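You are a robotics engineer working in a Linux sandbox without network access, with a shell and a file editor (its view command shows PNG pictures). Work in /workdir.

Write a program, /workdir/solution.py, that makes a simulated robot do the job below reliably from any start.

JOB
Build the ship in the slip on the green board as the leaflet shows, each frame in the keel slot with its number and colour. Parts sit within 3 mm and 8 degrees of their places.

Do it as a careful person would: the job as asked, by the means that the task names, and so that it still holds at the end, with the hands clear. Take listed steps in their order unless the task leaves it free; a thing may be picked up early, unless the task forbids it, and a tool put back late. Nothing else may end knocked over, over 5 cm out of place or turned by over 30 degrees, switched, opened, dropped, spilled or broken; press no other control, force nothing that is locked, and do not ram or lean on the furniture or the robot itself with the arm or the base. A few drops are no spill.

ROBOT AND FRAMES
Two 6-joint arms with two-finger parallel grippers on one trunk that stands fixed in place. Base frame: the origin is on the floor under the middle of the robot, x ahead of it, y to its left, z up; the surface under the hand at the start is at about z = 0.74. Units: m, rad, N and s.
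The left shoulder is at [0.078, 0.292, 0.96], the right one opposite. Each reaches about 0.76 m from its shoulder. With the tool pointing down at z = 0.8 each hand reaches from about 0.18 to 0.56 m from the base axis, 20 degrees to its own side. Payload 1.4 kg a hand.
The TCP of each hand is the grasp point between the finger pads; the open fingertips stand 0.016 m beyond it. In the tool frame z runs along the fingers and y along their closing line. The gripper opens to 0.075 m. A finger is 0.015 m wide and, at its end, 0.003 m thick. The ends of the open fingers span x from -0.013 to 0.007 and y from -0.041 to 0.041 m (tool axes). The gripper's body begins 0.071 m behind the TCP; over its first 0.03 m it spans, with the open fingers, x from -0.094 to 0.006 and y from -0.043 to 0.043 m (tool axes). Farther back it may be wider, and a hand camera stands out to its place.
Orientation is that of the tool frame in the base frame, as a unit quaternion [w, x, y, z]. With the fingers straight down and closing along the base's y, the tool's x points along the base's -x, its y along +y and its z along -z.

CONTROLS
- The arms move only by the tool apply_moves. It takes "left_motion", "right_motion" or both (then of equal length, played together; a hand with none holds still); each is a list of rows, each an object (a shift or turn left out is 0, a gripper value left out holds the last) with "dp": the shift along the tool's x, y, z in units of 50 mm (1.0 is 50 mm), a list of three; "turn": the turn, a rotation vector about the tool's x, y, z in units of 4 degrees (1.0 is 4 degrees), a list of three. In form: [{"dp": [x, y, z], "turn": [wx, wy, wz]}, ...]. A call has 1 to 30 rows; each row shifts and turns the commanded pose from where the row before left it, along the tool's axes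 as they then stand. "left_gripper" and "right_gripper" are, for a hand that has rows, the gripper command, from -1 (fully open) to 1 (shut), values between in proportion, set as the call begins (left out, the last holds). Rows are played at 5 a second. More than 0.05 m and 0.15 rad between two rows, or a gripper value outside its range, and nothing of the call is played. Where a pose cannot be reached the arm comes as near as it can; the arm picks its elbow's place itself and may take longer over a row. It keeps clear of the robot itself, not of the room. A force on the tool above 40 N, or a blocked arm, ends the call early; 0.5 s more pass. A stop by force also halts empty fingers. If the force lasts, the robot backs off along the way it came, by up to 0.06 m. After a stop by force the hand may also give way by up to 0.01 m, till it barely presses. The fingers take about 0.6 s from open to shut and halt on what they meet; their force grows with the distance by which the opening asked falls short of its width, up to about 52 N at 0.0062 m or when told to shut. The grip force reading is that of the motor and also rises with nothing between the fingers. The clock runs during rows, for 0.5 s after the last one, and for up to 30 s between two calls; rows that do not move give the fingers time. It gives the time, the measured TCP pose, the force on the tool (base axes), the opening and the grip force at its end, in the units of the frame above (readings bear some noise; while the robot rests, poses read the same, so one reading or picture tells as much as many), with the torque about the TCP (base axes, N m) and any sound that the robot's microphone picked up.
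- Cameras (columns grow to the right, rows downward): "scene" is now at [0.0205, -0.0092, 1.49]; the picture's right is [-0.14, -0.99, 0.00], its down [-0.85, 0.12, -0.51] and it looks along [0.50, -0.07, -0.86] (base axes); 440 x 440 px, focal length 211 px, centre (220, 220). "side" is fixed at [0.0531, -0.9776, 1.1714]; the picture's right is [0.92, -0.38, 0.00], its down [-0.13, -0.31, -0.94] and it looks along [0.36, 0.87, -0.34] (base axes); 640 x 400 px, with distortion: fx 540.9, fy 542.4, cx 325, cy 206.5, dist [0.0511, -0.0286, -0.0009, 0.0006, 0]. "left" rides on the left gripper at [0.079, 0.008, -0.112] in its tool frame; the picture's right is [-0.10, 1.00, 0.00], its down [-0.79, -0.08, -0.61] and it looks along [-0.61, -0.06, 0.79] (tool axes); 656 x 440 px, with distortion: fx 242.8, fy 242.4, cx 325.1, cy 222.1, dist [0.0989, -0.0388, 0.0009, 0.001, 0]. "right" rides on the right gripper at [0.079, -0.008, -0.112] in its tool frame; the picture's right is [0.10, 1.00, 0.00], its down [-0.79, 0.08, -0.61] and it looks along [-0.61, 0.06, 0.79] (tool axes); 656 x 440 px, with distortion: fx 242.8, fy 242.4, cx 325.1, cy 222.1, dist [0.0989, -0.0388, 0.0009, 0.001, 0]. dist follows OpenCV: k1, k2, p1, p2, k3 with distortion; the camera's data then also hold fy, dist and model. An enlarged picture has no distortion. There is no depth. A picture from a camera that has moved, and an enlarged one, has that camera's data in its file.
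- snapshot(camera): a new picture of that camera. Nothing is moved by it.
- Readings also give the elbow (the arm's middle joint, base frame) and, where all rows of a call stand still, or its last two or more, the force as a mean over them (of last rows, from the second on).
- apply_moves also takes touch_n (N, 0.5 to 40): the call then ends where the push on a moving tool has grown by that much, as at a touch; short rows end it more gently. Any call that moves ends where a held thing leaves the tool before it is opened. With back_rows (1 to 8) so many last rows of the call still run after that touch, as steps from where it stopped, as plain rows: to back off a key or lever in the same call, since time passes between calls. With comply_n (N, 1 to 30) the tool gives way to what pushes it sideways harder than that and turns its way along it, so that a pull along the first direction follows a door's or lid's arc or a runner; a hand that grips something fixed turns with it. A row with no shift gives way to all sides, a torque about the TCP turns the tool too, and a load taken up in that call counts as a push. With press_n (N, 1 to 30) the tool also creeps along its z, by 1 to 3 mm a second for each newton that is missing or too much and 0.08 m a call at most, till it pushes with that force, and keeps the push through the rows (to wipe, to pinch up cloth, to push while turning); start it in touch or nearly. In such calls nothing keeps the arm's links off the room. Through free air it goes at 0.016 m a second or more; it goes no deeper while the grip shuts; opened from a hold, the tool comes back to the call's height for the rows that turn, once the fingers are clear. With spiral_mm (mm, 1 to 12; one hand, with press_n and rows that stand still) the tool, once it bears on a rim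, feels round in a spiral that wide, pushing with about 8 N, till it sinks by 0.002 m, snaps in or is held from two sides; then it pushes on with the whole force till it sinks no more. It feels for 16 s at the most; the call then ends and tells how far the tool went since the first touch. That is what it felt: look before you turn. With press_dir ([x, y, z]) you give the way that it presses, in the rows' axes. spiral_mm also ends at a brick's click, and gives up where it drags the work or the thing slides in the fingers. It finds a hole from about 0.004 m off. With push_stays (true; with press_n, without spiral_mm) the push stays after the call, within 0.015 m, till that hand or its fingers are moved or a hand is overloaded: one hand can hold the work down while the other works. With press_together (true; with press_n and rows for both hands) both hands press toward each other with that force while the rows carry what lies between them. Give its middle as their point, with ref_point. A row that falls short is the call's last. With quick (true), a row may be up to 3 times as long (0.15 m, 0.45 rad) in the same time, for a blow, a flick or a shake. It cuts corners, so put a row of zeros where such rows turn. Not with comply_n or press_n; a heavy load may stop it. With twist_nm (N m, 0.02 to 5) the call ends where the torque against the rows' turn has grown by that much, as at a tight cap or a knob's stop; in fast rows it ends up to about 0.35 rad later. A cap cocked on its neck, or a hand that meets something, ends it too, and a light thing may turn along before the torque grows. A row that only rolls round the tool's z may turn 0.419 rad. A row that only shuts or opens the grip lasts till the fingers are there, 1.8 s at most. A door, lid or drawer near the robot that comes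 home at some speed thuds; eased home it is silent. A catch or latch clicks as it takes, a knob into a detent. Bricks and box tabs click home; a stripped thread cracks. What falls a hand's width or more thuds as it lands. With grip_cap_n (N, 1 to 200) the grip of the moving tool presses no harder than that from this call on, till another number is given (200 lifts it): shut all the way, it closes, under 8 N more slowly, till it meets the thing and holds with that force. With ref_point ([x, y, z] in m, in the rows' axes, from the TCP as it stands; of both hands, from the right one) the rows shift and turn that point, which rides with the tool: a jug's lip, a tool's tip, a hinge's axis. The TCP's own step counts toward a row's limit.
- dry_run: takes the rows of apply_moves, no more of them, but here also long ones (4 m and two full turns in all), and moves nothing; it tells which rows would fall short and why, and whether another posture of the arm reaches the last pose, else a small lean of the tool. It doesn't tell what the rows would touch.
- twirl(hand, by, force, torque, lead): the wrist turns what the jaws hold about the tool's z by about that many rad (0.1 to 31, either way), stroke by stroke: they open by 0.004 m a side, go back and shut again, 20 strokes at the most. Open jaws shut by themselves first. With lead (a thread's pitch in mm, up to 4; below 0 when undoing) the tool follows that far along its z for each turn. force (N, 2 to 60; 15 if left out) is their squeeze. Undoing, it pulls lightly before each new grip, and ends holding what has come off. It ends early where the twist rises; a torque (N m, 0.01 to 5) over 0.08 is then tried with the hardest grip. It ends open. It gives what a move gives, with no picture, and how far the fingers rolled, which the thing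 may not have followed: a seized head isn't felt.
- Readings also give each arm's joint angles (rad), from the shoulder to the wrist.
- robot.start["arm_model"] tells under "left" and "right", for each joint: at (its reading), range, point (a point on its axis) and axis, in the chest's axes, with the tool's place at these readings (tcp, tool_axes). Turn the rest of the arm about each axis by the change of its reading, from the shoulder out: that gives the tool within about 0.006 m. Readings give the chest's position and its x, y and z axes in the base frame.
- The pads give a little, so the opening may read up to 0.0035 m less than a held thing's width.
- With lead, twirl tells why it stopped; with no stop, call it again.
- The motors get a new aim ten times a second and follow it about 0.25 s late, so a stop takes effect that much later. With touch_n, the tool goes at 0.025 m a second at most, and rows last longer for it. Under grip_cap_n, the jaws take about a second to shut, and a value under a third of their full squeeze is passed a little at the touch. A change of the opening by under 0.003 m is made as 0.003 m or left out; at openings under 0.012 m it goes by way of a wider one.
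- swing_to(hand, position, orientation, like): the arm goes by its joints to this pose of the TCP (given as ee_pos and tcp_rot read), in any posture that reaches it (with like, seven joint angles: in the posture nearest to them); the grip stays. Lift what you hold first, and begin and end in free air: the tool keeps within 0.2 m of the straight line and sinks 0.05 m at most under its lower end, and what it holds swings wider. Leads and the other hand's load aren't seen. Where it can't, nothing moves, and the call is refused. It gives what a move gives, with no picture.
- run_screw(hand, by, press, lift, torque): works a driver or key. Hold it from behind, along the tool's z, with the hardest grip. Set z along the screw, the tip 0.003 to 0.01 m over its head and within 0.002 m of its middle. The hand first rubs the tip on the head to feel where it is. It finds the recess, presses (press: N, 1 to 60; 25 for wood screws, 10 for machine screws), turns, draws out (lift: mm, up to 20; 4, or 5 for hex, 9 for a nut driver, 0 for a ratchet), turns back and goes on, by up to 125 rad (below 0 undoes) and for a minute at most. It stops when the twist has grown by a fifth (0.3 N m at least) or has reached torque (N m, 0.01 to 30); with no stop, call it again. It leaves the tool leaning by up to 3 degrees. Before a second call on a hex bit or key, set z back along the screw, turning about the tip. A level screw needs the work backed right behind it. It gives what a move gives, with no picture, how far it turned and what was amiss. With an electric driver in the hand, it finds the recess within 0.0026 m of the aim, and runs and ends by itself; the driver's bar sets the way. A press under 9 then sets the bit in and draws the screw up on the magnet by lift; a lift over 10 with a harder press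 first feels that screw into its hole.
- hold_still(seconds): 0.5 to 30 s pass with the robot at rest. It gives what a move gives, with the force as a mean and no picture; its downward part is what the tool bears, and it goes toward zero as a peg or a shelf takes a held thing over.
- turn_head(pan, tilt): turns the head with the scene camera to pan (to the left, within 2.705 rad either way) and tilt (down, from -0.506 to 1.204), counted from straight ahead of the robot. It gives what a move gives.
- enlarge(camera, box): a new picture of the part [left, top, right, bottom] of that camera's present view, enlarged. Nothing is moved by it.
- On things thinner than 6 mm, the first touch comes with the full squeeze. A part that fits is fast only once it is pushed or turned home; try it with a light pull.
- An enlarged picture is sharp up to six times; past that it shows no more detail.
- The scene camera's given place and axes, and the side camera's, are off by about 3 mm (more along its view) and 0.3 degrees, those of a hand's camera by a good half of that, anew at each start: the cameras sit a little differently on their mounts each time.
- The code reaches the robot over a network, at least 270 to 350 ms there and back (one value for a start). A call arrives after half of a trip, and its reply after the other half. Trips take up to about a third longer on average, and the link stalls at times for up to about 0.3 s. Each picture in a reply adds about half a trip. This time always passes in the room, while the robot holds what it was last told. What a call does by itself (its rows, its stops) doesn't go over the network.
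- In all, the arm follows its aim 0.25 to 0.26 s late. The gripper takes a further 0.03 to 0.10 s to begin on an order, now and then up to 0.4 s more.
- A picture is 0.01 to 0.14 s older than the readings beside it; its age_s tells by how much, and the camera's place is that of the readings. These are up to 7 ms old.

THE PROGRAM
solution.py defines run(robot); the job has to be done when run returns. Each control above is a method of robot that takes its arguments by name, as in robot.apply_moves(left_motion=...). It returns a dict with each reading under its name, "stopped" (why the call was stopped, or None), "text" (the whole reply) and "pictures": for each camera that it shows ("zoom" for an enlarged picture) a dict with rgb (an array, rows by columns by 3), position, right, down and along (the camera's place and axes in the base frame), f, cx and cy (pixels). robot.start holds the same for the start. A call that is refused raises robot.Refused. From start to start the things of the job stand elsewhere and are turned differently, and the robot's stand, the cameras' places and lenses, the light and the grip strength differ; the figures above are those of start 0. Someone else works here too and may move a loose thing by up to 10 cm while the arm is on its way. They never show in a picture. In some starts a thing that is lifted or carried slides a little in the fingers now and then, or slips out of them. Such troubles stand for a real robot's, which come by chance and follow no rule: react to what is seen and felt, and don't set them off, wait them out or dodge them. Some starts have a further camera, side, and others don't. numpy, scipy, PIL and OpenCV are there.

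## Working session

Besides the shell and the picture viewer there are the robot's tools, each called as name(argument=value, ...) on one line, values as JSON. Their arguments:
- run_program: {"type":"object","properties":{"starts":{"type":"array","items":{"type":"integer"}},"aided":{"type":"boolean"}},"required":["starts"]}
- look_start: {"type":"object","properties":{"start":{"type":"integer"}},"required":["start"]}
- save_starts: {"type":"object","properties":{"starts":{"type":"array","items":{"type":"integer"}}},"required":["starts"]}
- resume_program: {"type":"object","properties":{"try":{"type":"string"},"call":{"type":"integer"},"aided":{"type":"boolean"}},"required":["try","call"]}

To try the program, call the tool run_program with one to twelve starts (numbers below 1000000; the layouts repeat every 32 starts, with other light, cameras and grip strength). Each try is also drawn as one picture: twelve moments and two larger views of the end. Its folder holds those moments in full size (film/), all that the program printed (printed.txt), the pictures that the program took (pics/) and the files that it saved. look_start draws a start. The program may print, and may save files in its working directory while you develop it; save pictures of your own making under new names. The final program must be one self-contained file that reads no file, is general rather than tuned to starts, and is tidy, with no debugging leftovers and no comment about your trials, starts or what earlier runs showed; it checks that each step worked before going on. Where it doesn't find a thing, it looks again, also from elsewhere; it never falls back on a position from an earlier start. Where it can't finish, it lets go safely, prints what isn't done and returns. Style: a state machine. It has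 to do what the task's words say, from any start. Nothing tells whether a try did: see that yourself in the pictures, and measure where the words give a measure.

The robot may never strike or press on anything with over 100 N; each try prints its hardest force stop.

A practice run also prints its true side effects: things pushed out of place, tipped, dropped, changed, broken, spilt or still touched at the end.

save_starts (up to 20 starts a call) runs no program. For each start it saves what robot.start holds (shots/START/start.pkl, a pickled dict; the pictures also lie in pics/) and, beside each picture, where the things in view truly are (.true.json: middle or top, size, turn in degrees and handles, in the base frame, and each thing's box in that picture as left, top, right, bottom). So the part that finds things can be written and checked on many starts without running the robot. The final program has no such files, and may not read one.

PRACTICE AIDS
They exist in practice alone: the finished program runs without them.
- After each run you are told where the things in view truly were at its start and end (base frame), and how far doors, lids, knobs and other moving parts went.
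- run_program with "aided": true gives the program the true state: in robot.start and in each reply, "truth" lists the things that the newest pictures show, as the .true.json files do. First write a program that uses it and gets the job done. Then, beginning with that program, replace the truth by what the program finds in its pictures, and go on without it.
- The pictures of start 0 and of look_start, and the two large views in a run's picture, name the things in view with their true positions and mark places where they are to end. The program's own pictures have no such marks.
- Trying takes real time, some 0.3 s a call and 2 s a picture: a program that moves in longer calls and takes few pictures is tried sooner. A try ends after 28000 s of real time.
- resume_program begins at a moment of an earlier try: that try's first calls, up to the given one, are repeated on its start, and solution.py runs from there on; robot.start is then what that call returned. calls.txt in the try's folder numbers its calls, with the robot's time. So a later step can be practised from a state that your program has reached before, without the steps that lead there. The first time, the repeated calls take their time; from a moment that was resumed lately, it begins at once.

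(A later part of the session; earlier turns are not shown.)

```bash
cd /workdir && cat src/40_vision.py src/50_arm.py
```

```text
# ----------------------------------------------------------------------------- seeing
# The models are drawn as a camera would see them, and their poses are changed until the drawn
# edges and grid lines lie on those of the pictures.

TINT_SPREAD = np.array([0.5, 0.2, 0.22], np.float32)    # how far a surface may stray from its colour
TINT_STEP = np.array([0.2, 0.09, 0.11], np.float32)     # a step in colour that makes a fair edge


def tint(rgb):
    """Log brightness and two log colour ratios."""
    r, g, b = np.moveaxis(np.log(np.maximum(rgb, 0) + np.float32(10)), -1, 0)
    return np.stack([0.4 * r + 0.45 * g + 0.15 * b, r - g, b - g], -1)


def shade(up):
    """Share of a surface's colour that shows, by the upward part of its normal."""
    return np.array([0.56, 0.56, 0.5]) + np.where(up > 0, 0.46, 0.12)[:, None] * up[:, None]


def camera_pose(picture):
    axes = np.array([picture["right"], picture["down"], picture["along"]]).T
    return pose(picture["position"], square_up(axes))


class View:
    """An undistorted picture and the camera node that took it."""

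    def __init__(self, picture, camera):
        self.camera = camera
        self.f, self.centre = picture["f"], np.array([picture["cx"], picture["cy"]]) - 0.5
        self.rgb = cv2.GaussianBlur(np.asarray(picture["rgb"], np.float32), (0, 0), 0.6)
        self.height, self.width = self.rgb.shape[:2]
        self.gain = None

    def pixels(self, seen):
        return self.f * seen[..., :2] / np.maximum(seen[..., 2:], 1e-3) + self.centre

    def project(self, points):
        return self.pixels(apply(inv(self.camera.pose), points))

    def around(self, points, margin):
        """The piece of the view that shows the points, with a margin in pixels."""
        uv, size = self.project(points), np.array([self.width, self.height])
        low = np.clip(uv.min(0) - margin, 0, size - 8).astype(int)
        high = np.clip(uv.max(0) + margin, low + 8, size).astype(int)
        piece = copy.copy(self)
        piece.rgb, piece.centre = self.rgb[low[1]:high[1], low[0]:high[0]], self.centre - low
        piece.width, piece.height = high - low
        return piece

    def inside(self, uv, margin=0):
        return ((uv >= margin) & (uv <= np.array([self.width, self.height]) - 1 - margin)).all(-1)

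    def sample(self, uv, image=None):
        return cv2.remap(self.rgb if image is None else image, uv.astype(np.float32), None, cv2.INTER_LINEAR,
                         borderMode=cv2.BORDER_REPLICATE)


def zoomed(robot, name, camera, points, least):
    """A view from a camera, enlarged to the piece that holds the points, but to no less than a share of the whole."""
    lens = robot.start["pictures"][name]
    size = np.array(lens["rgb"].shape[1::-1])
    low, high = np.zeros(2), size
    if points is not None:
        seen = apply(inv(camera.pose), points)
        uv = lens["f"] * seen[:, :2] / np.maximum(seen[:, 2:], 0.02) + (lens["cx"], lens["cy"])
        low, high = np.clip(uv.min(0) - 40 * least, 0, size), np.clip(uv.max(0) + 40 * least, 0, size)
    half = size * np.clip(np.max((high - low) / size), least, 1) / 2
    middle = np.clip((low + high) / 2, half, size - half)
    box = np.rint(np.r_[middle - half, middle + half]).astype(int).tolist()
    return View(robot.enlarge(camera=name, box=box)["pictures"]["zoom"], camera)


def cut_near(loop, near=0.02):
    out = []
    for a, b in zip(loop, np.roll(loop, -1, 0)):
        if a[2] >= near:
            out.append(a)
        if (a[2] >= near) != (b[2] >= near):
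            out.append(a + (b - a) * (near - a[2]) / (b[2] - a[2]))
    return np.array(out).reshape(-1, 3)


class Drawing:
    """Bodies as a view should show them: per pixel the face, and per face its colour and body."""

    def __init__(self, view, bodies):
        self.view = view
        self.nearness = np.zeros((view.height, view.width), np.float32)
        self.face = np.zeros((view.height, view.width), np.int32)
        colours, owners = [np.zeros((1, 3))], [[-1]]
        to_camera, count = inv(view.camera.pose), 1
        for index, body in enumerate(bodies):
            T, shape = body.pose, body.shape
            self.paint(shape, to_camera @ T, count)
            colours.append(shape.colours * shade(shape.normals @ T[2, :3]))
            owners.append([index] * len(shape.normals))
            count += len(shape.normals)
        self.colours, self.owners = np.vstack(colours).astype(np.float32), np.concatenate(owners)
        if view.gain is None:
            view.gain = self.exposure()

    def paint(self, shape, T, offset):
        view, first = self.view, shape.first[:-1]
        seen, normals = apply(T, shape.points), shape.normals @ T[:3, :3].T
        plane = np.sum(seen[first] * normals, 1)
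        uv = view.pixels(seen)
        near, far = np.minimum.reduceat(seen[:, 2], first), np.maximum.reduceat(seen[:, 2], first)
        low, high = np.minimum.reduceat(uv, first), np.maximum.reduceat(uv, first)
        size = np.array([view.width, view.height])
        shown = (plane < -1e-6) & (far > 0.02) & (((high >= 0) & (low < size)).all(1) | (near < 0.02))
        for k in np.flatnonzero(shown):
            span = slice(shape.first[k], shape.first[k + 1])
            if near[k] < 0.02:
                loops = [view.pixels(cut_near(loop)) for loop in np.split(seen[span], shape.cuts[k])]
                loops = [loop for loop in loops if len(loop)]
                low[k], high[k] = np.vstack(loops).min(0), np.vstack(loops).max(0)
            else:
                loops = np.split(uv[span], shape.cuts[k]) if len(shape.cuts[k]) else [uv[span]]
            x0, y0 = max(int(low[k, 0]), 0), max(int(low[k, 1]), 0)
            x1, y1 = min(int(high[k, 0]) + 2, view.width), min(int(high[k, 1]) + 2, view.height)
            if x1 <= x0 or y1 <= y0:
                continue
            mask = np.zeros((y1 - y0, x1 - x0), np.uint8)
            cv2.fillPoly(mask, [np.rint((loop - (x0, y0)) * 8).astype(np.int32) for loop in loops], 1, shift=3)
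            a, b, c = (normals[k] / plane[k]).tolist()
            xs = (np.arange(x0, x1, dtype=np.float32) - float(view.centre[0])) * (a / view.f)
            ys = (np.arange(y0, y1, dtype=np.float32) - float(view.centre[1])) * (b / view.f) + c
            nearness = np.clip(xs + ys[:, None], float(1 / far[k]), float(1 / max(near[k], 0.02)))
            front = (nearness > self.nearness[y0:y1, x0:x1]) & mask.view(bool)
            np.copyto(self.nearness[y0:y1, x0:x1], nearness, where=front)
            np.copyto(self.face[y0:y1, x0:x1], offset + k, where=front)

    def exposure(self):
        """Per colour, how much brighter the picture is than the drawing."""
        drawn, seen = self.colours[self.face[::4, ::4]].reshape(-1, 3), self.view.rgb[::4, ::4].reshape(-1, 3)
        alike = (drawn.sum(1) > 200) & (np.abs(tint(drawn) - tint(seen)) < (0.9, 0.3, 0.35)).all(1)
        if alike.sum() < 200:
            return np.ones(3, np.float32)
        return np.median((seen[alike] + 5) / (drawn[alike] + 5), 0).astype(np.float32)

    def at(self, uv):
        x, y = np.clip(np.rint(uv).astype(int), 0, (self.view.width - 1, self.view.height - 1)).T
        return self.face[y, x], 1 / np.maximum(self.nearness[y, x], 1e-3)


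def points_along(view, T, starts, ends, spacing):
    """Points spread over the segments, `spacing` pixels apart: segment, own place, pixel, direction, depth."""
    a, b = apply(T, starts), apply(T, ends)
    length = norm(b - a, axis=1)
    depth = np.maximum(np.minimum(a[:, 2], b[:, 2]), 0.1)
    counts = np.floor(length * view.f / depth / 2 + RNG.random(len(a))).astype(int)
    which = np.repeat(np.arange(len(a)), counts)
    share = ((np.arange(len(which)) - np.repeat(np.cumsum(counts) - counts, counts) + 0.5) / counts[which])[:, None]
    own = starts[which] + share * (ends - starts)[which]
    seen = apply(T, own)
    uv = view.pixels(seen)
    step = view.pixels(seen + ((b - a)[which] / counts[which, None])) - uv
    run = np.floor(np.cumsum(np.minimum(norm(step, axis=1), spacing)) / spacing)
    keep = (np.diff(run, prepend=0) > 0) & (seen[:, 2] > 0.03) & view.inside(uv, 4)
    return which[keep], own[keep], uv[keep], unit(step[keep]), seen[keep, 2]


class Marks:
    """Points on one body's edges or grid lines, with the places across them where the picture has the like."""
    CHOICES = 4

    def __init__(self, drawing, index, body, reach, printed):
        view, shape = drawing.view, body.shape
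        self.view, self.body, self.printed = view, body, printed
        T = inv(view.camera.pose) @ body.pose
        if printed:
            which, own, uv, along, depth = points_along(view, T, shape.lines[:, 0], shape.lines[:, 1], 22)
        else:
            edges = shape.edges
            sight = inv(T)[:3, 3] - edges[:, :3]
            front_a, front_b = np.sum(sight * edges[:, 6:9], 1) > 0, np.sum(sight * edges[:, 9:12], 1) > 0
            edges = edges[np.where(edges[:, 12] > 0, front_a != front_b, front_a | front_b)]
            spacing = np.clip(norm(shape.high - shape.low) * view.f / max(T[2, 3], 0.1) / 40, 3, 9)
            which, own, uv, along, depth = points_along(view, T, edges[:, :3], edges[:, 3:6], spacing)
        across = np.c_[-along[:, 1], along[:, 0]]
        faces, depths = (np.stack(sides, 1) for sides in zip(drawing.at(uv - 2 * across), drawing.at(uv + 2 * across)))
        mine, known = drawing.owners[faces] == index, drawing.colours[faces].any(2)
        tints = tint(drawing.colours[faces])
        if printed:
            keep = mine.all(1) & (view.f * 0.02 / depth > 12)
        else:
            bulge = 0.007 * mine * edges[which, 12:]    # a round body stands out in front of its outline
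            clear = (depths + bulge).min(1) > depth * (1 - 5 / view.f) - 0.0005
            keep = clear & mine.any(1) & (norm((tints[:, 1] - tints[:, 0]) / TINT_STEP, axis=1) > 0.9)
        self.own, self.uv, self.across, self.depth = own[keep], uv[keep], across[keep], depth[keep]
        if len(self.own):
            steps = int(np.clip(reach * view.f / np.median(self.depth), 2.5, 60)) + 4
            self.search(along[keep], tints[keep], known[keep], steps)

    def search(self, along, tints, known, steps):
        """Finds the best few places for each mark, given the tints on its two sides, as far as they are known."""
        view = self.view
        offsets = np.arange(-steps, steps + 1)
        line = self.uv[:, None] + offsets[None, :, None] * self.across[:, None]
        slides = (-4, -2, 0, 2, 4) if self.printed else (-1.5, 0, 1.5)
        profile = sum(view.sample(line + slide * along[:, None]) for slide in slides) / (len(slides) * view.gain)
        colour = tint(profile)
        if self.printed:
            sides, light = np.stack([colour[:, :-6], colour[:, 6:]], 2), colour[..., 0]
            response = (light[:, 2:-4] + 2 * light[:, 3:-3] + light[:, 4:-2]) / 4 - sides[..., 0].mean(2)
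            strength = np.clip((light[:, 3:-3] - sides[..., 0].max(2) - 0.02) / 0.08, 0, 1)
        else:
            sides = np.stack([colour[:, 1:-5], colour[:, 5:-1]], 2)
            response = norm(profile[:, 4:-2] - profile[:, 2:-4], axis=2)
            expected, change = (tints[:, 1:] - tints[:, :1]) / TINT_STEP, (colour[:, 4:-2] - colour[:, 2:-4]) / TINT_STEP
            step = np.where(known.all(1)[:, None], np.sum(change * unit(expected), 2), 0.7 * norm(change, axis=2))
            strength = np.clip((step - 0.15) / (0.35 * np.minimum(norm(expected, axis=2), 4)), 0, 1)
        stray = (sides - tints[:, None]) / TINT_SPREAD * known[:, None, :, None]
        stray[..., 0] *= np.where(stray[..., 0] < 0, 0.7, 1)            # shadows are common
        strength = strength / (1 + (np.sum(stray ** 2, (2, 3)) / 5) ** 2)
        left, middle, right = response[:, :-2], response[:, 1:-1], response[:, 2:]
        strength = strength[:, 1:-1] * ((middle > left) & (middle >= right)) * view.inside(line[:, 4:-4], 2)
        place = offsets[4:-4] + 0.5 * (left - right) / np.minimum(left - 2 * middle + right, -1e-6)
        best = np.argsort(-strength, axis=1)[:, :self.CHOICES]
        self.strength = np.take_along_axis(strength, best, 1)
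        self.offset = np.where(self.strength > 0, np.take_along_axis(place, best, 1), 0)

    def slope(self, node):
        """How the marks move across themselves, in pixels, for a twist of the node in its own axes."""
        sign = int(self.body.rides_on(node)) - int(self.view.camera.rides_on(node))
        if sign == 0:
            return np.zeros((len(self.own), 6))
        ray = (self.uv - self.view.centre) / self.view.f
        push = np.c_[self.across, -np.sum(self.across * ray, 1)] * (self.view.f / self.depth)[:, None]
        to_node = inv(node.pose)
        push = push @ (to_node @ self.view.camera.pose)[:3, :3].T
        return sign * np.c_[push, np.cross(apply(to_node @ self.body.pose, self.own), push)]

    def misses(self):
        return self.offset - np.sum((self.view.project(apply(self.body.pose, self.own)) - self.uv) * self.across, 1)[:, None]

    def agreement(self):
        """For each mark, from 0 to 1, how well the picture bears it out."""
        width = np.maximum(1.0, 0.0003 * self.view.f / self.depth)[:, None]
        return np.max(np.minimum(2 * self.strength, 1) * np.exp(-0.5 * (self.misses() / width) ** 2), 1)


def leeway(shift, turn, pivot=(0, 0, 0), axes=np.eye(3)):
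    """The twists by which a node may well be off: shifts along `axes` and turns about them through `pivot`."""
    shift, turn = axes * np.broadcast_to(shift, 3), axes * np.broadcast_to(turn, 3)
    return np.block([[shift, skew(pivot) @ turn], [np.zeros((3, 3)), turn]])


class Fit:
    """Moves the nodes in `free` (node: leeway) until the bodies in `watched` match the views."""

    def __init__(self, views, bodies, watched, free, reaches, starts=24):
        self.free = free
        self.base = {node: node.local for node in free}
        self.spans = dict(zip(free, np.split(np.arange(sum(b.shape[1] for b in free.values())),
                                             np.cumsum([b.shape[1] for b in free.values()]))))
        self.x = np.zeros(sum(len(span) for span in self.spans.values()))
        self.spread = np.eye(len(self.x))
        for stage, reach in enumerate(reaches):
            self.marks = []
            for view in views:
                drawing = Drawing(view, bodies)
                for body in watched:
                    for printed in (False, True)[:1 + bool(len(body.shape.lines))]:
                        marks = Marks(drawing, bodies.index(body), body, reach, printed)
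                        if len(marks.own):
                            self.marks.append(marks)
            if self.marks and free:
                self.solve(reach, starts if stage == 0 else 1)

    def solve(self, reach, starts):
        marks = self.marks
        slope = np.vstack([np.hstack([m.slope(node) @ basis for node, basis in self.free.items()]) for m in marks])
< truncated lines 275-288 >
...ne])[..., 0]
        best = np.argmax(0.25 * np.log(like.sum(2) + 0.1).sum(1) - 0.5 * np.sum(x * x, 1))
        self.x, self.spread = x[best], inv(normal[best])
        for node, basis in self.free.items():
            node.local = self.base[node] @ twist_pose(basis @ self.x[self.spans[node]])

    def undo(self):
        for node, local in self.base.items():
            node.local = local

    def covariance(self, node):
        span = self.spans[node]
        return self.free[node] @ self.spread[np.ix_(span, span)] @ self.free[node].T

    def support(self, bodies=None, views=None):
        """The share of the marks that the pictures bear out, and how many marks there are."""
        values = [m.agreement() for m in self.marks if m.body in (bodies or [m.body]) and m.view in (views or [m.view])]
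        values = np.concatenate(values) if values else np.zeros(0)
        return values.sum() / (len(values) + 3), len(values)


def match_colours(view, bodies, tool, basis):
    """Moves a tool that may be far off, within its leeway, until its camera sees the drawn colours."""
    drawing = Drawing(view, bodies)
    uv = RNG.random((2500, 2)) * (view.width - 1, view.height - 1)
    face, depth = drawing.at(uv)
    fixed = np.array([not body.rides_on(tool) for body in bodies] + [False])
    keep = fixed[drawing.owners[face]]
    points = (np.c_[(uv - view.centre) / view.f, np.ones(len(uv))] * depth[:, None])[keep]
    expected = tint(drawing.colours[face[keep]])
    free = (fixed[drawing.owners[drawing.face]] | (drawing.face == 0)).astype(np.float32)
    seen = tint(cv2.GaussianBlur(view.rgb, (0, 0), 1.5) / view.gain)
    mount, middle, spread = view.camera.local, np.zeros(6), np.eye(6)
    for count in (1200, 500, 400, 300, 300, 300, 300):
        tries = RNG.multivariate_normal(middle, spread, count)
        uv = view.pixels(apply(inv(twist_pose(tries @ basis.T) @ mount) @ mount, points))
        weight = view.inside(uv) * view.sample(uv, free)
        stray = np.sum(((view.sample(uv, seen) - expected) / TINT_SPREAD) ** 2, 2)
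        score = np.sum(weight / (1 + stray / 3), 1) / (weight.sum(1) + 20) - 0.0005 * np.sum(tries ** 2, 1)
        best = tries[np.argsort(-score)[:30]]
        middle, spread = best.mean(0), 1.5 * np.cov(best.T)
    tool.local = tool.local @ twist_pose(basis @ middle)


# ----------------------------------------------------------------------------- arms

def reading_pose(reply, hand):
    w, x, y, z = reply[hand + "_tcp_rot"]
    return pose(reply[hand + "_ee_pos"], Rotation.from_quat([x, y, z, w]).as_matrix())


class Linkage:
    """One arm's joints, and how its true pose differs from what the motors read.

    The difference is learnt from the pictures: an offset for each joint, a shift of the whole arm,
    a twist of the tool, and the sag of three joints.
    """
    JOINTS = [0, 1, 3, 4, 5, 6]
    LEAST_BEND = 0.4                        # keeps the elbow from straightening out
    DOUBT = np.r_[np.array([1, 1.5, 1.5, 4, 3, 4]) * DEG, [0.03] * 3, [0.003] * 3, [0.4 * DEG] * 3, 0.02, 0.04, 0.06]
    SCATTER = np.diag(np.r_[[0.001] * 3, [0.25 * DEG] * 3] ** 2)

    def __init__(self, start, hand):
        model = start["arm_model"][hand]
        chest = pose(start["chest position"], square_up(np.array(start["chest axes"]).T))
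        self.zero = np.array(model["at"])[self.JOINTS]
        self.low, self.high = np.array(model["range"])[self.JOINTS].T
        self.low[2] = max(self.low[2], self.LEAST_BEND)
        self.points = apply(chest, np.array(model["point"])[self.JOINTS])
        self.axes = unit(np.array(model["axis"])[self.JOINTS]) @ chest[:3, :3].T
        self.tool = chest @ pose(model["tcp"], square_up(np.array(model["tool_axes"]).T))
        self.cross = skew(self.axes)
        self.error, self.doubt = np.zeros(len(self.DOUBT)), np.diag(self.DOUBT ** 2)
        self.learn(self.zero, self.tool, np.diag([0.009 ** 2] * 3 + [1.0] * 3))

    def chain(self, q):
        """The tool's pose, and each joint's axis and a point on it."""
        angle = (q - self.zero)[..., None, None]
        turns = np.eye(3) + np.sin(angle) * self.cross + (1 - np.cos(angle)) * (self.cross @ self.cross)
        links = pose(self.points - (turns @ self.points[..., None])[..., 0], turns)
        frames = np.stack(list(itertools.accumulate(np.moveaxis(links, -3, 0), np.matmul)), -3)
        axes = (frames[..., :3, :3] @ self.axes[..., None])[..., 0]
        points = (frames[..., :3, :3] @ self.points[..., None])[..., 0] + frames[..., :3, 3]
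        return frames[..., 5, :, :] @ self.tool, axes, points

    def read_pose(self, q):
        return self.chain(q)[0]

    def true_chain(self, q, error):
        T, axes, points = self.chain(q)
        levers = (points[..., 5:, :] + T[..., None, :3, 3]) / 2 - points[..., 1:4, :]
        bent = q + error[..., :6]
        bent[..., 1:4] += error[..., 15:] * np.cross(axes[..., 1:4, :], levers)[..., 2]
        T, axes, points = self.chain(bent)
        return shifted(T, error[..., 6:9]) @ twist_pose(error[..., 9:15]), axes, points + error[..., None, 6:9]

    def true_pose(self, q):
        return self.true_chain(q, self.error)[0]

    def sensitivity(self, q):
        nudged = self.true_chain(q, self.error + 1e-5 * np.eye(len(self.error)))[0]
        return pose_twist(inv(self.true_pose(q)) @ nudged).T / 1e-5

    def pose_doubt(self, q):
        slope = self.sensitivity(q)
        return slope @ self.doubt @ slope.T + self.SCATTER

    def learn(self, q, seen, covariance):
        slope = self.sensitivity(q)
        gain = self.doubt @ slope.T @ inv(slope @ self.doubt @ slope.T + covariance + self.SCATTER)
        self.error = self.error + gain @ pose_twist(inv(self.true_pose(q)) @ seen)
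        self.doubt = self.doubt - gain @ slope @ self.doubt + np.diag((0.004 * self.DOUBT) ** 2)

    def seeds(self, goals):
        """Postures to start from, with the elbow up and the wrist unflipped."""
        way = goals[:, :3, 3] - 0.15 * goals[:, :3, 2] - 0.044 * goals[:, :3, 0] - self.points[0]
        q = np.tile([0, 0.4, 1.6, 0.9, np.pi / 2, 0], (len(goals), 1))
        q[:, 0] = np.arctan2(way[:, 1], way[:, 0]) * self.axes[0, 2]
        twist = inv(self.read_pose(q)) @ goals
        roll = np.arctan2(twist[:, 1, 0] - twist[:, 0, 1], twist[:, 0, 0] + twist[:, 1, 1])
        q[:, 5] = np.clip(roll * (self.axes[5] @ self.tool[:3, 2]), self.low[5], self.high[5])
        return q

    def solve(self, goals, seeds=None, true=True):
        """For a stack of tool poses, the joint readings that come nearest, and which of them get there."""
        q = self.seeds(goals) if seeds is None else np.array(np.broadcast_to(seeds, (len(goals), 6)))
        weight, size, active = np.array([1, 1, 1, 0.2, 0.2, 0.2]), np.full(len(q), np.inf), np.arange(len(q))
        for step in range(30):
            T, axes, points = self.true_chain(q[active], self.error) if true else self.chain(q[active])
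            miss = weight * np.c_[(goals[active] - T)[:, :3, 3], rot_vector((goals[active] @ inv(T))[:, :3, :3])]
            last, size[active] = size[active], norm(miss, axis=1)
            going = (size[active] > 2e-5) & ((step < 6) | (size[active] < 0.95 * last))
            active, miss = active[going], miss[going]
            if not len(active):
                break
            slope = np.concatenate([np.cross(axes, T[:, None, :3, 3] - points), axes], 2)[going] * weight
            damping = (1e-5 + 0.1 * size[active, None, None] ** 2) * np.eye(6)
            change = np.linalg.solve(slope @ slope.swapaxes(1, 2) + damping, slope @ miss[..., None])[..., 0]
            change /= np.maximum(1, 2 * np.abs(change).max(1, keepdims=True))
            q[active] = np.clip(q[active] + change, self.low, self.high)
        return q, size < 2e-4


class Arm:
    """One arm with its hand and camera: where it is, and the calls that move it."""
    FULL_OPENING = 0.075
    ROW_UNITS = np.repeat([0.05, 4 * DEG], 3)
    ROW_GRAIN = np.repeat([0.0001, 0.01 * DEG], 3)          # the robot plays rows in whole multiples of these
    WIND_UP = np.array([1, 0, 0, 0, 1, 1]) * 0.6 * DEG      # takes up the slack in the joints that bear no weight
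    CREEP = 0.0015                          # the length of a row in slow moves

    def __init__(self, robot, hand):
        self.robot, self.hand, self.side = robot, hand, 1 if hand == "left" else -1
        self.linkage = Linkage(robot.start, hand)
        self.tool = Node(pose())
        mount = inv(reading_pose(robot.start, hand)) @ camera_pose(robot.start["pictures"][hand])
        self.camera = Node(mount, self.tool)
        self.fingers = [Body(finger_shape(side), pose(), self.tool) for side in (1, -1)]
        self.finger_skins = [np.vstack([fine[fine[:, 2] > -0.01], finger.shape.skin(0.008)])
                             for finger in self.fingers for fine in [finger.shape.skin(0.003)]]
        self.palm_skin = palm_shape().skin(0.013)
        self.drift = pose()                 # what the last picture showed beyond the linkage's model
        self.fresh = True                   # no picture has been taken since the last long move
        self.lag = np.zeros(6)              # how far the soft joints trail the command as the hand comes down
        self.command = None
        self.parked = self.calibrated = False
        self.read(robot.start)

    def read(self, reply):
        seed = np.array(reply[self.hand + "_joint angles"])[Linkage.JOINTS]
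        self.q = self.linkage.solve(reading_pose(reply, self.hand)[None], seed, true=False)[0][0]
        self.width = reply[self.hand + "_grip_width"]
        self.tool.local = self.linkage.true_pose(self.q) @ self.drift
        for finger, side in zip(self.fingers, (1, -1)):
            finger.local = pose((0, side * self.width / 2, 0))

    def doubt(self):
        """The leeway of the tool's pose before a picture is fitted."""
        if self.fresh:
            return 1.3 * np.linalg.cholesky(self.linkage.pose_doubt(self.q))
        return leeway(0.0008, 0.25 * DEG)

    def trust(self, covariance):
        """Takes over the tool's pose as a picture has just shown it."""
        if self.fresh:
            self.linkage.learn(self.q, self.tool.local, covariance)
        self.drift, self.fresh = inv(self.linkage.true_pose(self.q)) @ self.tool.local, False

    def park_pose(self):
        return pose((0.14, self.side * 0.6, 0.99), tool_turn(self.side * 75 * DEG, 15 * DEG))

    def skin(self, width):
        spread = [skin + (0, side * width / 2, 0) for skin, side in zip(self.finger_skins, (1, -1))]
        return np.vstack(spread + [self.palm_skin])

    def view(self, points=None):
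        return zoomed(self.robot, self.hand, self.camera, points, 0.3)

    def swing(self, T):
        """Goes to a pose by the robot's own means, after which its command is known exactly."""
        x, y, z, w = Rotation.from_matrix(T[:3, :3]).as_quat()
        reply = self.robot.swing_to(hand=self.hand, position=T[:3, 3].tolist(), orientation=[w, x, y, z])
        self.command, self.drift, self.fresh = T, pose(), True
        self.read(reply)

    def play(self, joints, opening=None):
        """One row for each of the postures; with an opening, the fingers are set as the rows begin."""
        self.parked = False
        for first in range(0, len(joints), 30):
            rows, command = [], self.command
            for T in self.linkage.read_pose(joints[first:first + 30]):
                step = np.rint(pose_twist(inv(command) @ T) / self.ROW_GRAIN) * self.ROW_GRAIN
                command = command @ twist_pose(step)
                shift, turn = (step / self.ROW_UNITS).reshape(2, 3).tolist()
                rows.append({"dp": shift, "turn": turn})
            call = {self.hand + "_motion": rows}
            if opening is not None:
                call[self.hand + "_gripper"] = float(1 - 2 * min(opening / self.FULL_OPENING, 1))
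            reply = self.robot.apply_moves(**call)
            self.command = command
            self.read(reply)
            if reply["stopped"]:
                self.command = reading_pose(reply, self.hand)
                raise Trouble(f"the {self.hand} arm was stopped: {reply['stopped']}")

    def aim(self):
        return self.linkage.solve(self.command[None], self.q, true=False)[0][0]

    def follow(self, postures, pace=1.0, opening=None):
        """Goes through postures that lie close together, starting and ending gently."""
        postures = np.vstack([self.aim(), postures])
        poses = self.linkage.read_pose(postures)
        shift, turn = pose_gap(poses[:-1], poses[1:])
        way = np.r_[0, np.cumsum(np.maximum(shift / 0.042, turn / 0.12) + 1e-9)] / pace
        speeds = np.ones(int(way[-1]) + 3)
        speeds[[0, -2, -1]] = 0.45, 0.55, 0.2
        marks = np.cumsum(speeds) / speeds.sum() * way[-1]
        self.play(np.stack([np.interp(marks, way, joint) for joint in postures.T], 1), opening)

    def aimed_pose(self):
        return self.linkage.true_pose(self.aim() - self.lag) @ self.drift

    def line(self, start, end, step):
        """Commands for a straight move in steps of about that length, which ends gently."""
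        shift, turn = pose_gap(start, end)
        speeds = np.r_[np.ones(1 + int(max(shift, 0.2 * turn) / step)), 0.5]
        poses = blend(start, end, np.cumsum(speeds) / speeds.sum())
        return self.linkage.solve(poses @ inv(self.drift), self.q)[0] + self.lag

    def glide(self, T, step):
        self.play(self.line(self.aimed_pose(), T, step))

    def descend(self, top, T):
        """Comes slowly down from one pose to another, always in the same way, so that the joints trail alike."""
        start = self.aimed_pose()
        rise = top[2, 3] - start[2, 3]
        corner = raised(start, rise) if rise > 0 else raised(top, -rise)
        up = np.vstack([self.line(start, corner, 0.006), self.line(corner, top, 0.006)])
        down = self.line(top, T, self.CREEP)
        wound = np.r_[np.linspace(0, 1, len(up)) ** 3, np.maximum(1 - np.arange(1, len(down) + 1) / min(len(down), 8), 0)]
        self.play(np.vstack([up, down]) + wound[:, None] * self.WIND_UP)

    def lower(self, T):
        """Comes down to a pose in free air, and learns how far the joints trail."""
        self.descend(raised(T, 0.012), T)
        trail = self.aim() - self.q - self.lag
        if np.abs(trail).max() < 1.5 * DEG:
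            self.lag += 0.3 * trail

    def travel(self, path, pace, opening=None):
        """A long move, after which nothing that the last picture showed holds any more."""
        self.drift, self.fresh = pose(), True
        self.follow(path[1:] + self.lag, pace, opening)

    def inward(self):
        """The level direction from the tool to the shoulder. An upward force bends the arm the other way."""
        return unit((self.linkage.points[0] - self.tool.pose[:3, 3]) * (1, 1, 0))

    def set_fingers(self, opening):
        self.play(np.tile(self.aim(), (4, 1)), opening)
```

```bash
cd /workdir && cat src/55_room.py src/60_find.py src/65_bench.py
```

```text
# ----------------------------------------------------------------------------- room to move

class Relief:
    """The height of everything on the bench, grown by a row of margins, and the robot's own beam."""
    MARGINS = np.array([0, 1, 2, 3, 5, 8, 12, 18])
    CORNER, SIZE = np.array([-0.1, -0.9]), (950, 1700)      # the cells are 1 mm wide; heights are in 0.1 mm

    def __init__(self, board, bodies):
        x, y = np.ogrid[:self.SIZE[0], :self.SIZE[1]]
        x, y = x + (self.CORNER[0] - board[0, 3]) / MM, y + (self.CORNER[1] - board[1, 3]) / MM
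        leaflet = np.clip(1.6 * (x - 150), 0, 270) * (np.abs(y) < 260)
        clutter = 50.0 * ((y < -590) | (y > 495))
        heights = (10 * (np.maximum(leaflet, clutter) + board[2, 3] / MM - BOARD_THICK)).astype(np.int16)
        tops = []
        for body in bodies:
            T, shape = body.pose, body.shape
            for k in np.flatnonzero(shape.normals @ T[2, :3] > 0.01):
                points = apply(T, shape.points[shape.first[k]:shape.first[k + 1]])
                loops = np.split((points[:, :2] - self.CORNER) / MM, shape.cuts[k])
                tops.append((10 * points[:, 2].max() / MM, loops))
        drawn = np.zeros(self.SIZE, np.int16)
        for height, loops in sorted(tops, key=lambda top: top[0]):
            cv2.fillPoly(drawn, [np.rint(8 * loop[:, ::-1]).astype(np.int32) for loop in loops], height, shift=3)
        layers = [np.maximum(heights, drawn)]
        for grow in np.diff(self.MARGINS).tolist():
            disc = cv2.getStructuringElement(cv2.MORPH_ELLIPSE, (2 * grow + 1, 2 * grow + 1))
            layers.append(cv2.dilate(layers[-1], disc) + 10 * grow)
        self.layers = cv2.merge(layers).reshape(-1, len(layers))

    def clearance(self, points):
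        """For each set of points, the largest of the margins that it keeps, or -1, in mm."""
        cell = np.clip(np.rint((points[..., :2] - self.CORNER) / MM).astype(int), 0, np.array(self.SIZE) - 1)
        over = (10 / MM * points[..., 2:]).astype(np.int16) > self.layers[cell[..., 0] * self.SIZE[1] + cell[..., 1]]
        return np.r_[-1, self.MARGINS][over.all(-2).sum(-1)]


SHELF = shelf_shape()


def robot_gap(points, joints):
    """For each set of points, how far it keeps from the beam and from the arm's own upper links, in mm."""
    beam = norm(np.maximum(np.maximum(SHELF.low - points, points - SHELF.high), 0), axis=-1)
    shoulder, upper = joints[..., 1:2, :], joints[..., 2:3, :] - joints[..., 1:2, :]
    share = np.clip(np.sum((points - shoulder) * upper, -1) / np.sum(upper ** 2, -1), -0.3, 1)
    link = norm(points - shoulder - share[..., None] * upper, axis=-1) - 0.045
    return np.minimum(beam, link).min(-1) / MM


def link_points(joints):
    """Points on the underside of the forearm and the wrist."""
    centres = np.stack([(joints[:, 2] + joints[:, 3]) / 2, joints[:, 3], joints[:, 4]], 1)
    ring = 0.04 * np.array([(1, 0, -0.5), (-1, 0, -0.5), (0, 1, -0.5), (0, -1, -0.5), (0, 0, -1)])
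    return (centres[:, :, None] + ring).reshape(len(joints), -1, 3)


def room_at(arm, q, skin, relief):
    """For each posture, the clearance from the things on the bench and from the robot itself."""
    T, _, joints = arm.linkage.true_chain(q, arm.linkage.error)
    points = apply(T, skin)
    return relief.clearance(np.concatenate([points, link_points(joints)], 1)), robot_gap(points, joints)


def strain(linkage, q):
    """How awkward each posture is: near full stretch or near a joint's stop."""
    joints = linkage.chain(q)[2]
    stretch = norm(joints[:, 3] - joints[:, 1], axis=1)
    spare = np.minimum(q - linkage.low, linkage.high - q).min(1)
    cost = np.maximum((stretch - 0.46) / 0.03, 0) ** 2 + np.maximum((0.25 - spare) / 0.1, 0) ** 2
    return np.where((stretch > 0.508) | (spare < 0.06), np.inf, cost)


def find_path(arm, goal, skin, relief):
    """Postures from the present one to `goal` that keep clear: straight, or lifted and bowed aside."""
    linkage, ends = arm.linkage, np.array([arm.q, goal])
    poses = linkage.true_pose(ends)
    tops = np.r_[np.arange(poses[:, 2, 3].min(), 1.06, 0.015), RNG.uniform(poses[:, 2, 3].min(), 1.06, 150)]
    shifts = RNG.normal(0, 0.05, (len(tops), 2, 3)) * (np.arange(len(tops)) >= len(tops) - 150)[:, None, None]
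    shifts[..., 2] = np.maximum(tops[:, None] - poses[:, 2, 3], 0)
    vias = linkage.solve(shifted(poses, shifts).reshape(-1, 4, 4), np.tile(ends, (len(tops), 1)))[0].reshape(-1, 2, 6)
    routes = np.concatenate([np.tile(ends[:1], (len(tops), 1, 1)), vias, np.tile(ends[1:], (len(tops), 1, 1))], 1)
    lengths = 0.5 * np.abs(np.diff(routes, axis=1)).max(2)
    end_room = room_at(arm, ends, skin, relief)
    for margin, robot_margin in ((18, 30), (12, 20), (5, 10)):
        for index in np.argsort(lengths.sum(1) + norm(shifts[..., :2], axis=2).sum(1)):
            way = np.r_[0, np.cumsum(lengths[index] + 1e-9)]
            marks = np.linspace(0, way[-1], 3 + int(way[-1] / 0.012))
            path = np.stack([np.interp(marks, way, joint) for joint in routes[index].T], 1)
            slack = np.maximum(np.c_[marks, way[-1] - marks] - 0.02, 0) * 150 - 2
            needs = [np.minimum((room + slack).min(1), most) for room, most in zip(end_room, (margin, robot_margin))]
            if all((room >= need[sample]).all() for sample in (slice(2, None, 5), slice(None))
                   for room, need in zip(room_at(arm, path[sample], skin, relief), needs)):
                return path
    raise Trouble(f"there is no clear way for the {arm.hand} arm")


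# ----------------------------------------------------------------------------- finding

BOARD_LEVEL = 0.745
DOUBTFUL, SURE = 0.7, 1.2                               # merits of a find


def guess_board(view):
    """The pose of the green board to about a centimetre, and how well the picture fits it."""
    cell = 0.005
    grid = np.stack(np.meshgrid(np.arange(-0.1, 1, cell), np.arange(-1, 1, cell), [BOARD_LEVEL], indexing="ij"), -1)[:, :, 0]
    uv = view.project(grid)
    colour = tint(view.sample(uv))
    green = (colour[..., 1] < -0.2) & (colour[..., 2] < 0.02)
    wood = (colour[..., 1] > 0.05) & (colour[..., 2] < -0.15)
    evidence = (view.inside(uv) * (green - 0.5 * wood)).astype(np.float32)
    x, y = np.ogrid[-0.235:0.2351:cell, -0.46:0.4601:cell]
    on_board = (x > BOARD_X[0] * MM) & (x < BOARD_X[1] * MM) & (np.abs(y) < BOARD_Y[1] * MM)
    pattern = np.where(on_board, 1, -1.0 * (x < BOARD_X[1] * MM + 0.03)).astype(np.float32) / on_board.sum()
    score = cv2.filter2D(evidence, -1, pattern, borderType=cv2.BORDER_CONSTANT)
    return pose(grid[np.unravel_index(np.argmax(score), score.shape)]), score.max()


def joined(tiles):
    """One picture out of enlarged pictures that a camera took from one place."""
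    f = tiles[0]["f"]
    lows = np.array([(-tile["cx"], -tile["cy"]) for tile in tiles]) * [[f / tile["f"]] for tile in tiles]
    sizes = np.array([tile["rgb"].shape[1::-1] for tile in tiles]) * [[f / tile["f"]] for tile in tiles]
    origin = lows.min(0)
    size = np.rint((lows + sizes).max(0) - origin).astype(int)
    rgb = np.zeros((size[1], size[0], 3), np.uint8)
    for tile, low in zip(tiles, lows):
        scale = f / tile["f"]
        warp = np.c_[scale * np.eye(2), low - origin + (scale - 1) / 2]
        cv2.warpAffine(tile["rgb"], warp, size.tolist(), rgb, cv2.INTER_LINEAR, cv2.BORDER_TRANSPARENT)
    return dict(tiles[0], rgb=rgb, cx=-origin[0], cy=-origin[1])


def density(stray, spread):
    spread = np.array(spread, np.float32)
    return np.exp(-0.5 * np.sum((stray / spread) ** 2, -1)) / (15.7 * spread.prod())


class Evidence:
    """Tells where a part's colours would explain a view better than the known bodies do."""
    ODD = 0.03                                           # density of colours that nothing explains

    def __init__(self, view, bodies):
        drawing = Drawing(view, bodies)
        seen = tint(cv2.GaussianBlur(view.rgb, (0, 0), 1.0) / view.gain)
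        colours = np.where(drawing.colours.any(1, keepdims=True), drawing.colours, np.float32(BENCH))
        stray, owners = seen - tint(colours)[drawing.face], drawing.owners[drawing.face]
        for index in np.flatnonzero(np.bincount(owners[owners >= 0]) > owners.size / 20):
            stray[owners == index] -= np.median(stray[::3, ::3][owners[::3, ::3] == index], 0)
        shadow = np.array([0.3, 0, 0], np.float32)
        usual = 0.7 * density(stray, (0.15, 0.06, 0.07)) + 0.3 * density(stray + shadow, (0.35, 0.1, 0.12))
        self.view = view
        self.table = np.dstack([seen, np.log(usual + self.ODD), drawing.nearness]).reshape(-1, 5)

    def gains(self, uv, colours):
        view = self.view
        cell = np.clip(np.rint(uv).astype(int), 0, (view.width - 1, view.height - 1))
        row = self.table[cell[..., 1] * view.width + cell[..., 0]]
        gain = np.log(density(row[..., :3] - colours, (0.33, 0.11, 0.14)) + self.ODD) - row[..., 3]
        return np.clip(gain / 3, -1, 1) * view.inside(uv), row[..., 4]

    def score(self, part, poses, count):
        """For each pose, the share of the part that is seen, less what is belied or runs on beyond it."""
        shape, view, pick = part.shape, self.view, RNG.permutation(len(part.faces))[:count]
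        normals = shape.normals[part.faces[pick]]
        colours = tint(shape.colours[part.faces[pick]] * shade(normals @ poses[0, 2, :3])).astype(np.float32)
        T = (inv(view.camera.pose) @ poses).astype(np.float32)
        seen, middle = apply(T, part.surface[pick].astype(np.float32)), apply(T, shape.middle[None])
        facing = np.maximum(-unit(middle) @ T[:, :3, :3] @ normals.T, 0)[:, 0]
        gains, nearness = self.gains(view.pixels(seen), colours)
        shown = nearness * (seen[..., 2] - 0.003) < 1
        angles = np.arange(12) * np.pi / 6
        ring = 0.55 * norm(shape.high - shape.low) * np.c_[np.cos(angles), np.sin(angles), np.zeros(12)]
        beyond = np.maximum(self.gains(view.pixels(middle + ring), colours.mean(0))[0], 0).mean(1)
        return np.sum(facing * shown * gains, 1) / (facing.sum(1) + 1e-6) - 0.7 * beyond

    def likely_poses(self, part, rest, board, middle, half, count):
        """The best few poses, apart from each other, for the part resting within a rectangle on the board."""
        size, turns = part.size, part.kind.turns if tilt_of(rest) < 0.1 else 1
        tries = int(np.prod(half) / min(size, 0.1) ** 2 * 4000 / np.clip(turns, 0.1 / size, 16)) + 200
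        places = np.c_[middle + half * RNG.uniform(-1, 1, (tries, 2)), RNG.uniform(-np.pi, np.pi, tries)]
        lots = np.array_split(places, 1 + tries // 4000)
        places = places[np.argsort(-np.concatenate([self.score(part, board @ standing(lot) @ rest, 60) for lot in lots]))[:80]]
        for wobble in (1, 0.6, 0.3):
            shifts = RNG.normal(0, wobble * np.array([size / 20, size / 20, min(0.015 / size, 0.4)]), (12, 80, 3))
            shifts[0] = 0
            scores = self.score(part, board @ standing((places + shifts).reshape(-1, 3)) @ rest, 300).reshape(12, 80)
            places, scores = (places + shifts)[scores.argmax(0), np.arange(80)], scores.max(0)
        best = []
        for index in np.argsort(-scores):
            gaps = places[best] - places[index]
            if ((norm(gaps[:, :2], axis=1) > size / 4) | ((np.cos(gaps[:, 2] * turns) < 0.8) & (turns <= 4))).all():
                best.append(index)
        return board @ standing(places[best[:count]]) @ rest


def over_edge(places):
    """How far points in the board's axes lie outside the board."""
    low, high = np.array([BOARD_X, BOARD_Y]).T * MM
    return np.maximum(low - places[..., :2], places[..., :2] - high).max(-1)


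def standing(places):
    """Upright poses in the board's axes for rows of x, y and yaw."""
    heights = -BOARD_THICK * MM * np.clip(over_edge(places) / 0.01, 0, 1)
    return pose(np.c_[places[:, :2], heights], rot(places[:, 2:] * (0, 0, 1)))


class Workbench:
    """What is known to stand on the bench, and how it is found."""
    WHOLE = np.array([-0.035, -0.03]), np.array([0.215, 0.48])     # middle and half sizes, in the board's axes
    PATCHES = np.array(list(itertools.product((-0.14, 0.07), np.linspace(-0.42, 0.38, 5))))
    PATCH = np.array([0.12, 0.12])                                 # half sizes of what a hand's camera searches at once

    def __init__(self, robot):
        self.robot = robot
        self.board = Body(board_shape(), pose())
        self.slip, self.stands = Body(slip_shape(), pose(), self.board), Body(stands_shape(), pose(), self.board)
        self.landmarks = [self.board, self.slip, self.stands]
        self.backdrop = [Body(bench_shape(), pose(), self.board), Body(SHELF, pose())]
        self.parts = kit(self.slip)
        self.head = None                    # the head's camera, once it has been fitted to the board

    def known_parts(self, but=None):
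        return [part for part in self.parts if part.found and part is not but]

    def bodies(self, but=None):
        return self.landmarks + self.backdrop + self.known_parts(but)

    def relief(self, but=None):
        return Relief(self.board.pose, self.landmarks + self.known_parts(but))

    def head_picture(self, box=None):
        whole = [0, 0, *self.robot.start["pictures"]["scene"]["rgb"].shape[1::-1]]
        return self.robot.enlarge(camera="scene", box=box or whole)["pictures"]["zoom"]

    def face_board(self):
        """Turns the head to the board, and places the board roughly."""
        for pan in (0, -0.6, 0.6):
            self.robot.turn_head(pan=pan, tilt=1.05)
            picture = self.head_picture()
            place, score = guess_board(View(picture, Node(camera_pose(picture))))
            if score > 0.35:
                self.board.local = place
                self.robot.turn_head(pan=float(np.arctan2(place[1, 3], 1)), tilt=1.05)
                return
        raise Trouble("the green board is not in sight")

    def overview(self):
        """A sharp view of the whole board from the head camera, put together from enlarged pieces."""
        if self.head is None:
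            self.face_board()
        picture = self.head_picture()
        camera, side = Node(camera_pose(picture)), picture["rgb"].shape[0]
        middle, half = self.WHOLE
        spots = np.c_[middle + half * RNG.uniform(-1, 1, (2000, 2)), RNG.uniform(0, 0.05, 2000)]
        uv = np.clip(View(picture, camera).project(apply(self.board.pose, spots)), 0, side - 1)
        step = int(side / 5.5)
        origin = (uv.min(0) + uv.max(0) - step * np.ceil(np.ptp(uv, axis=0) / step)) // 2
        corners = np.clip(origin + step * np.unique((uv - origin) // step, axis=0), 0, side - step).astype(int)
        view = View(joined([self.head_picture([*c.tolist(), *(c + step).tolist()]) for c in corners]), camera)
        free = {camera: leeway((0.003, 0.003, 0.005), 0.3 * DEG)}
        if self.head is None:
            free[self.board] = leeway((0.006, 0.006, 0), (0, 0, 0.5 * DEG))
        fit = Fit([view], self.bodies(), [self.board, self.slip], free, [0.015, 0.006, 0.003], 60)
        if min(fit.support([self.board])[0], fit.support([self.slip])[0]) < 0.35:
            raise Trouble("the board and the slip do not look as they should")
        self.head = camera
        return view

    def head_view(self, points):
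        return zoomed(self.robot, "scene", self.head, points, 0.16)

    def resting_leeway(self, part, shift, turn):
        """How a part on the board may be off; one that lies over the board's edge may also be tilted."""
        outside = over_edge(apply(part.local, part.shape.corners))
        tilt = 0.3 * DEG + (outside.min() < 0.002 < outside.max() + 0.004) * min(0.005 / part.size, 7 * DEG)
        pivot = part.shape.middle
        if part.kind.stands and tilt_of(part.pose) < 0.5:
            tilt, pivot = 1.2 * DEG, np.zeros(3)
        sink = 0.0002 + 0.0015 * (outside.max() > -0.002)
        return part.leeway((shift, shift, sink), (tilt, tilt, turn), pivot, part.pose[:3, :3].T)

    def guesses(self, part, evidence, area, fallen):
        """Yields lots of poses that the part may have, with their odds: in a stand, upright, and on a side."""
        if part.kind.stands:
            poses = self.board.pose @ standing(np.c_[part.kind.stands, np.zeros(len(part.kind.stands))] * MM)
            taken = [other.pose[:3, 3] for other in self.known_parts(but=part)]
            poses = [T for T in poses if all(norm(T[:3, 3] - place) > 0.01 for place in taken)]
            yield 1.35, sorted(poses, key=lambda T: -evidence.score(part, T[None], 2000)[0])[:2]
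        for rest in part.rests if fallen else part.rests[:not part.kind.stands]:
            yield 1 - 0.1 * tilt_of(rest), evidence.likely_poses(part, rest, self.board.pose, *area, 5)

    def find(self, part, view, area=WHOLE, others=(), doubtful=True):
        """Looks in the view for a better place for a loose part. A doubtful or fallen find counts only if asked."""
        bodies = self.bodies(but=part) + list(others)
        evidence, known = Evidence(view, bodies), (part.merit, part.pose)
        results = [known]
        for odds, poses in self.guesses(part, evidence, area, doubtful):
            results += [(odds * merit, T) for merit, T in (self.verify(part, T, evidence, bodies) for T in poses)]
            if max(merit for merit, _ in results) >= SURE:
                break
        best = max(results, key=lambda result: result[0])
        part.merit, T = best if best[0] >= (DOUBTFUL if doubtful else SURE) else known
        part.put(T, self.board)

    def verify(self, part, T, evidence, bodies):
        """Fits the part's edges to the view from a guessed pose; gives the merit of the fit and the pose."""
        part.put(T, self.board)
        shift = np.clip(part.size / 25, 0.002, 0.006)
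        piece = evidence.view.around(apply(T, part.shape.corners), 40)
        free = {part: self.resting_leeway(part, shift, np.clip(0.004 / part.size, 3 * DEG, 10 * DEG))}
        fit = Fit([piece], bodies + [part], [part], free, [3 * shift, 0.003, 0.002], 30)
        support, score = fit.support()[0], evidence.score(part, part.pose[None], 2000)[0]
        return (support > (0.42 if score > 0.1 else 0.75)) * (support + max(score, 0.1)), part.pose

    def survey(self, view):
        """Looks in the view for all parts that are not yet found for sure, the large ones first."""
        for doubtful in (False, True):
            for part in sorted(self.parts, key=lambda part: (not part.kind.stands, -part.size)):
                if part.merit < SURE and not part.seated:
                    self.find(part, view, doubtful=doubtful)
        for part in self.parts:
            last = apply(inv(self.board.pose) @ part.pose, part.shape.middle)[:2]
            part.unsearched = [last] * part.found + sorted(self.PATCHES, key=lambda spot: norm(spot - last))
```

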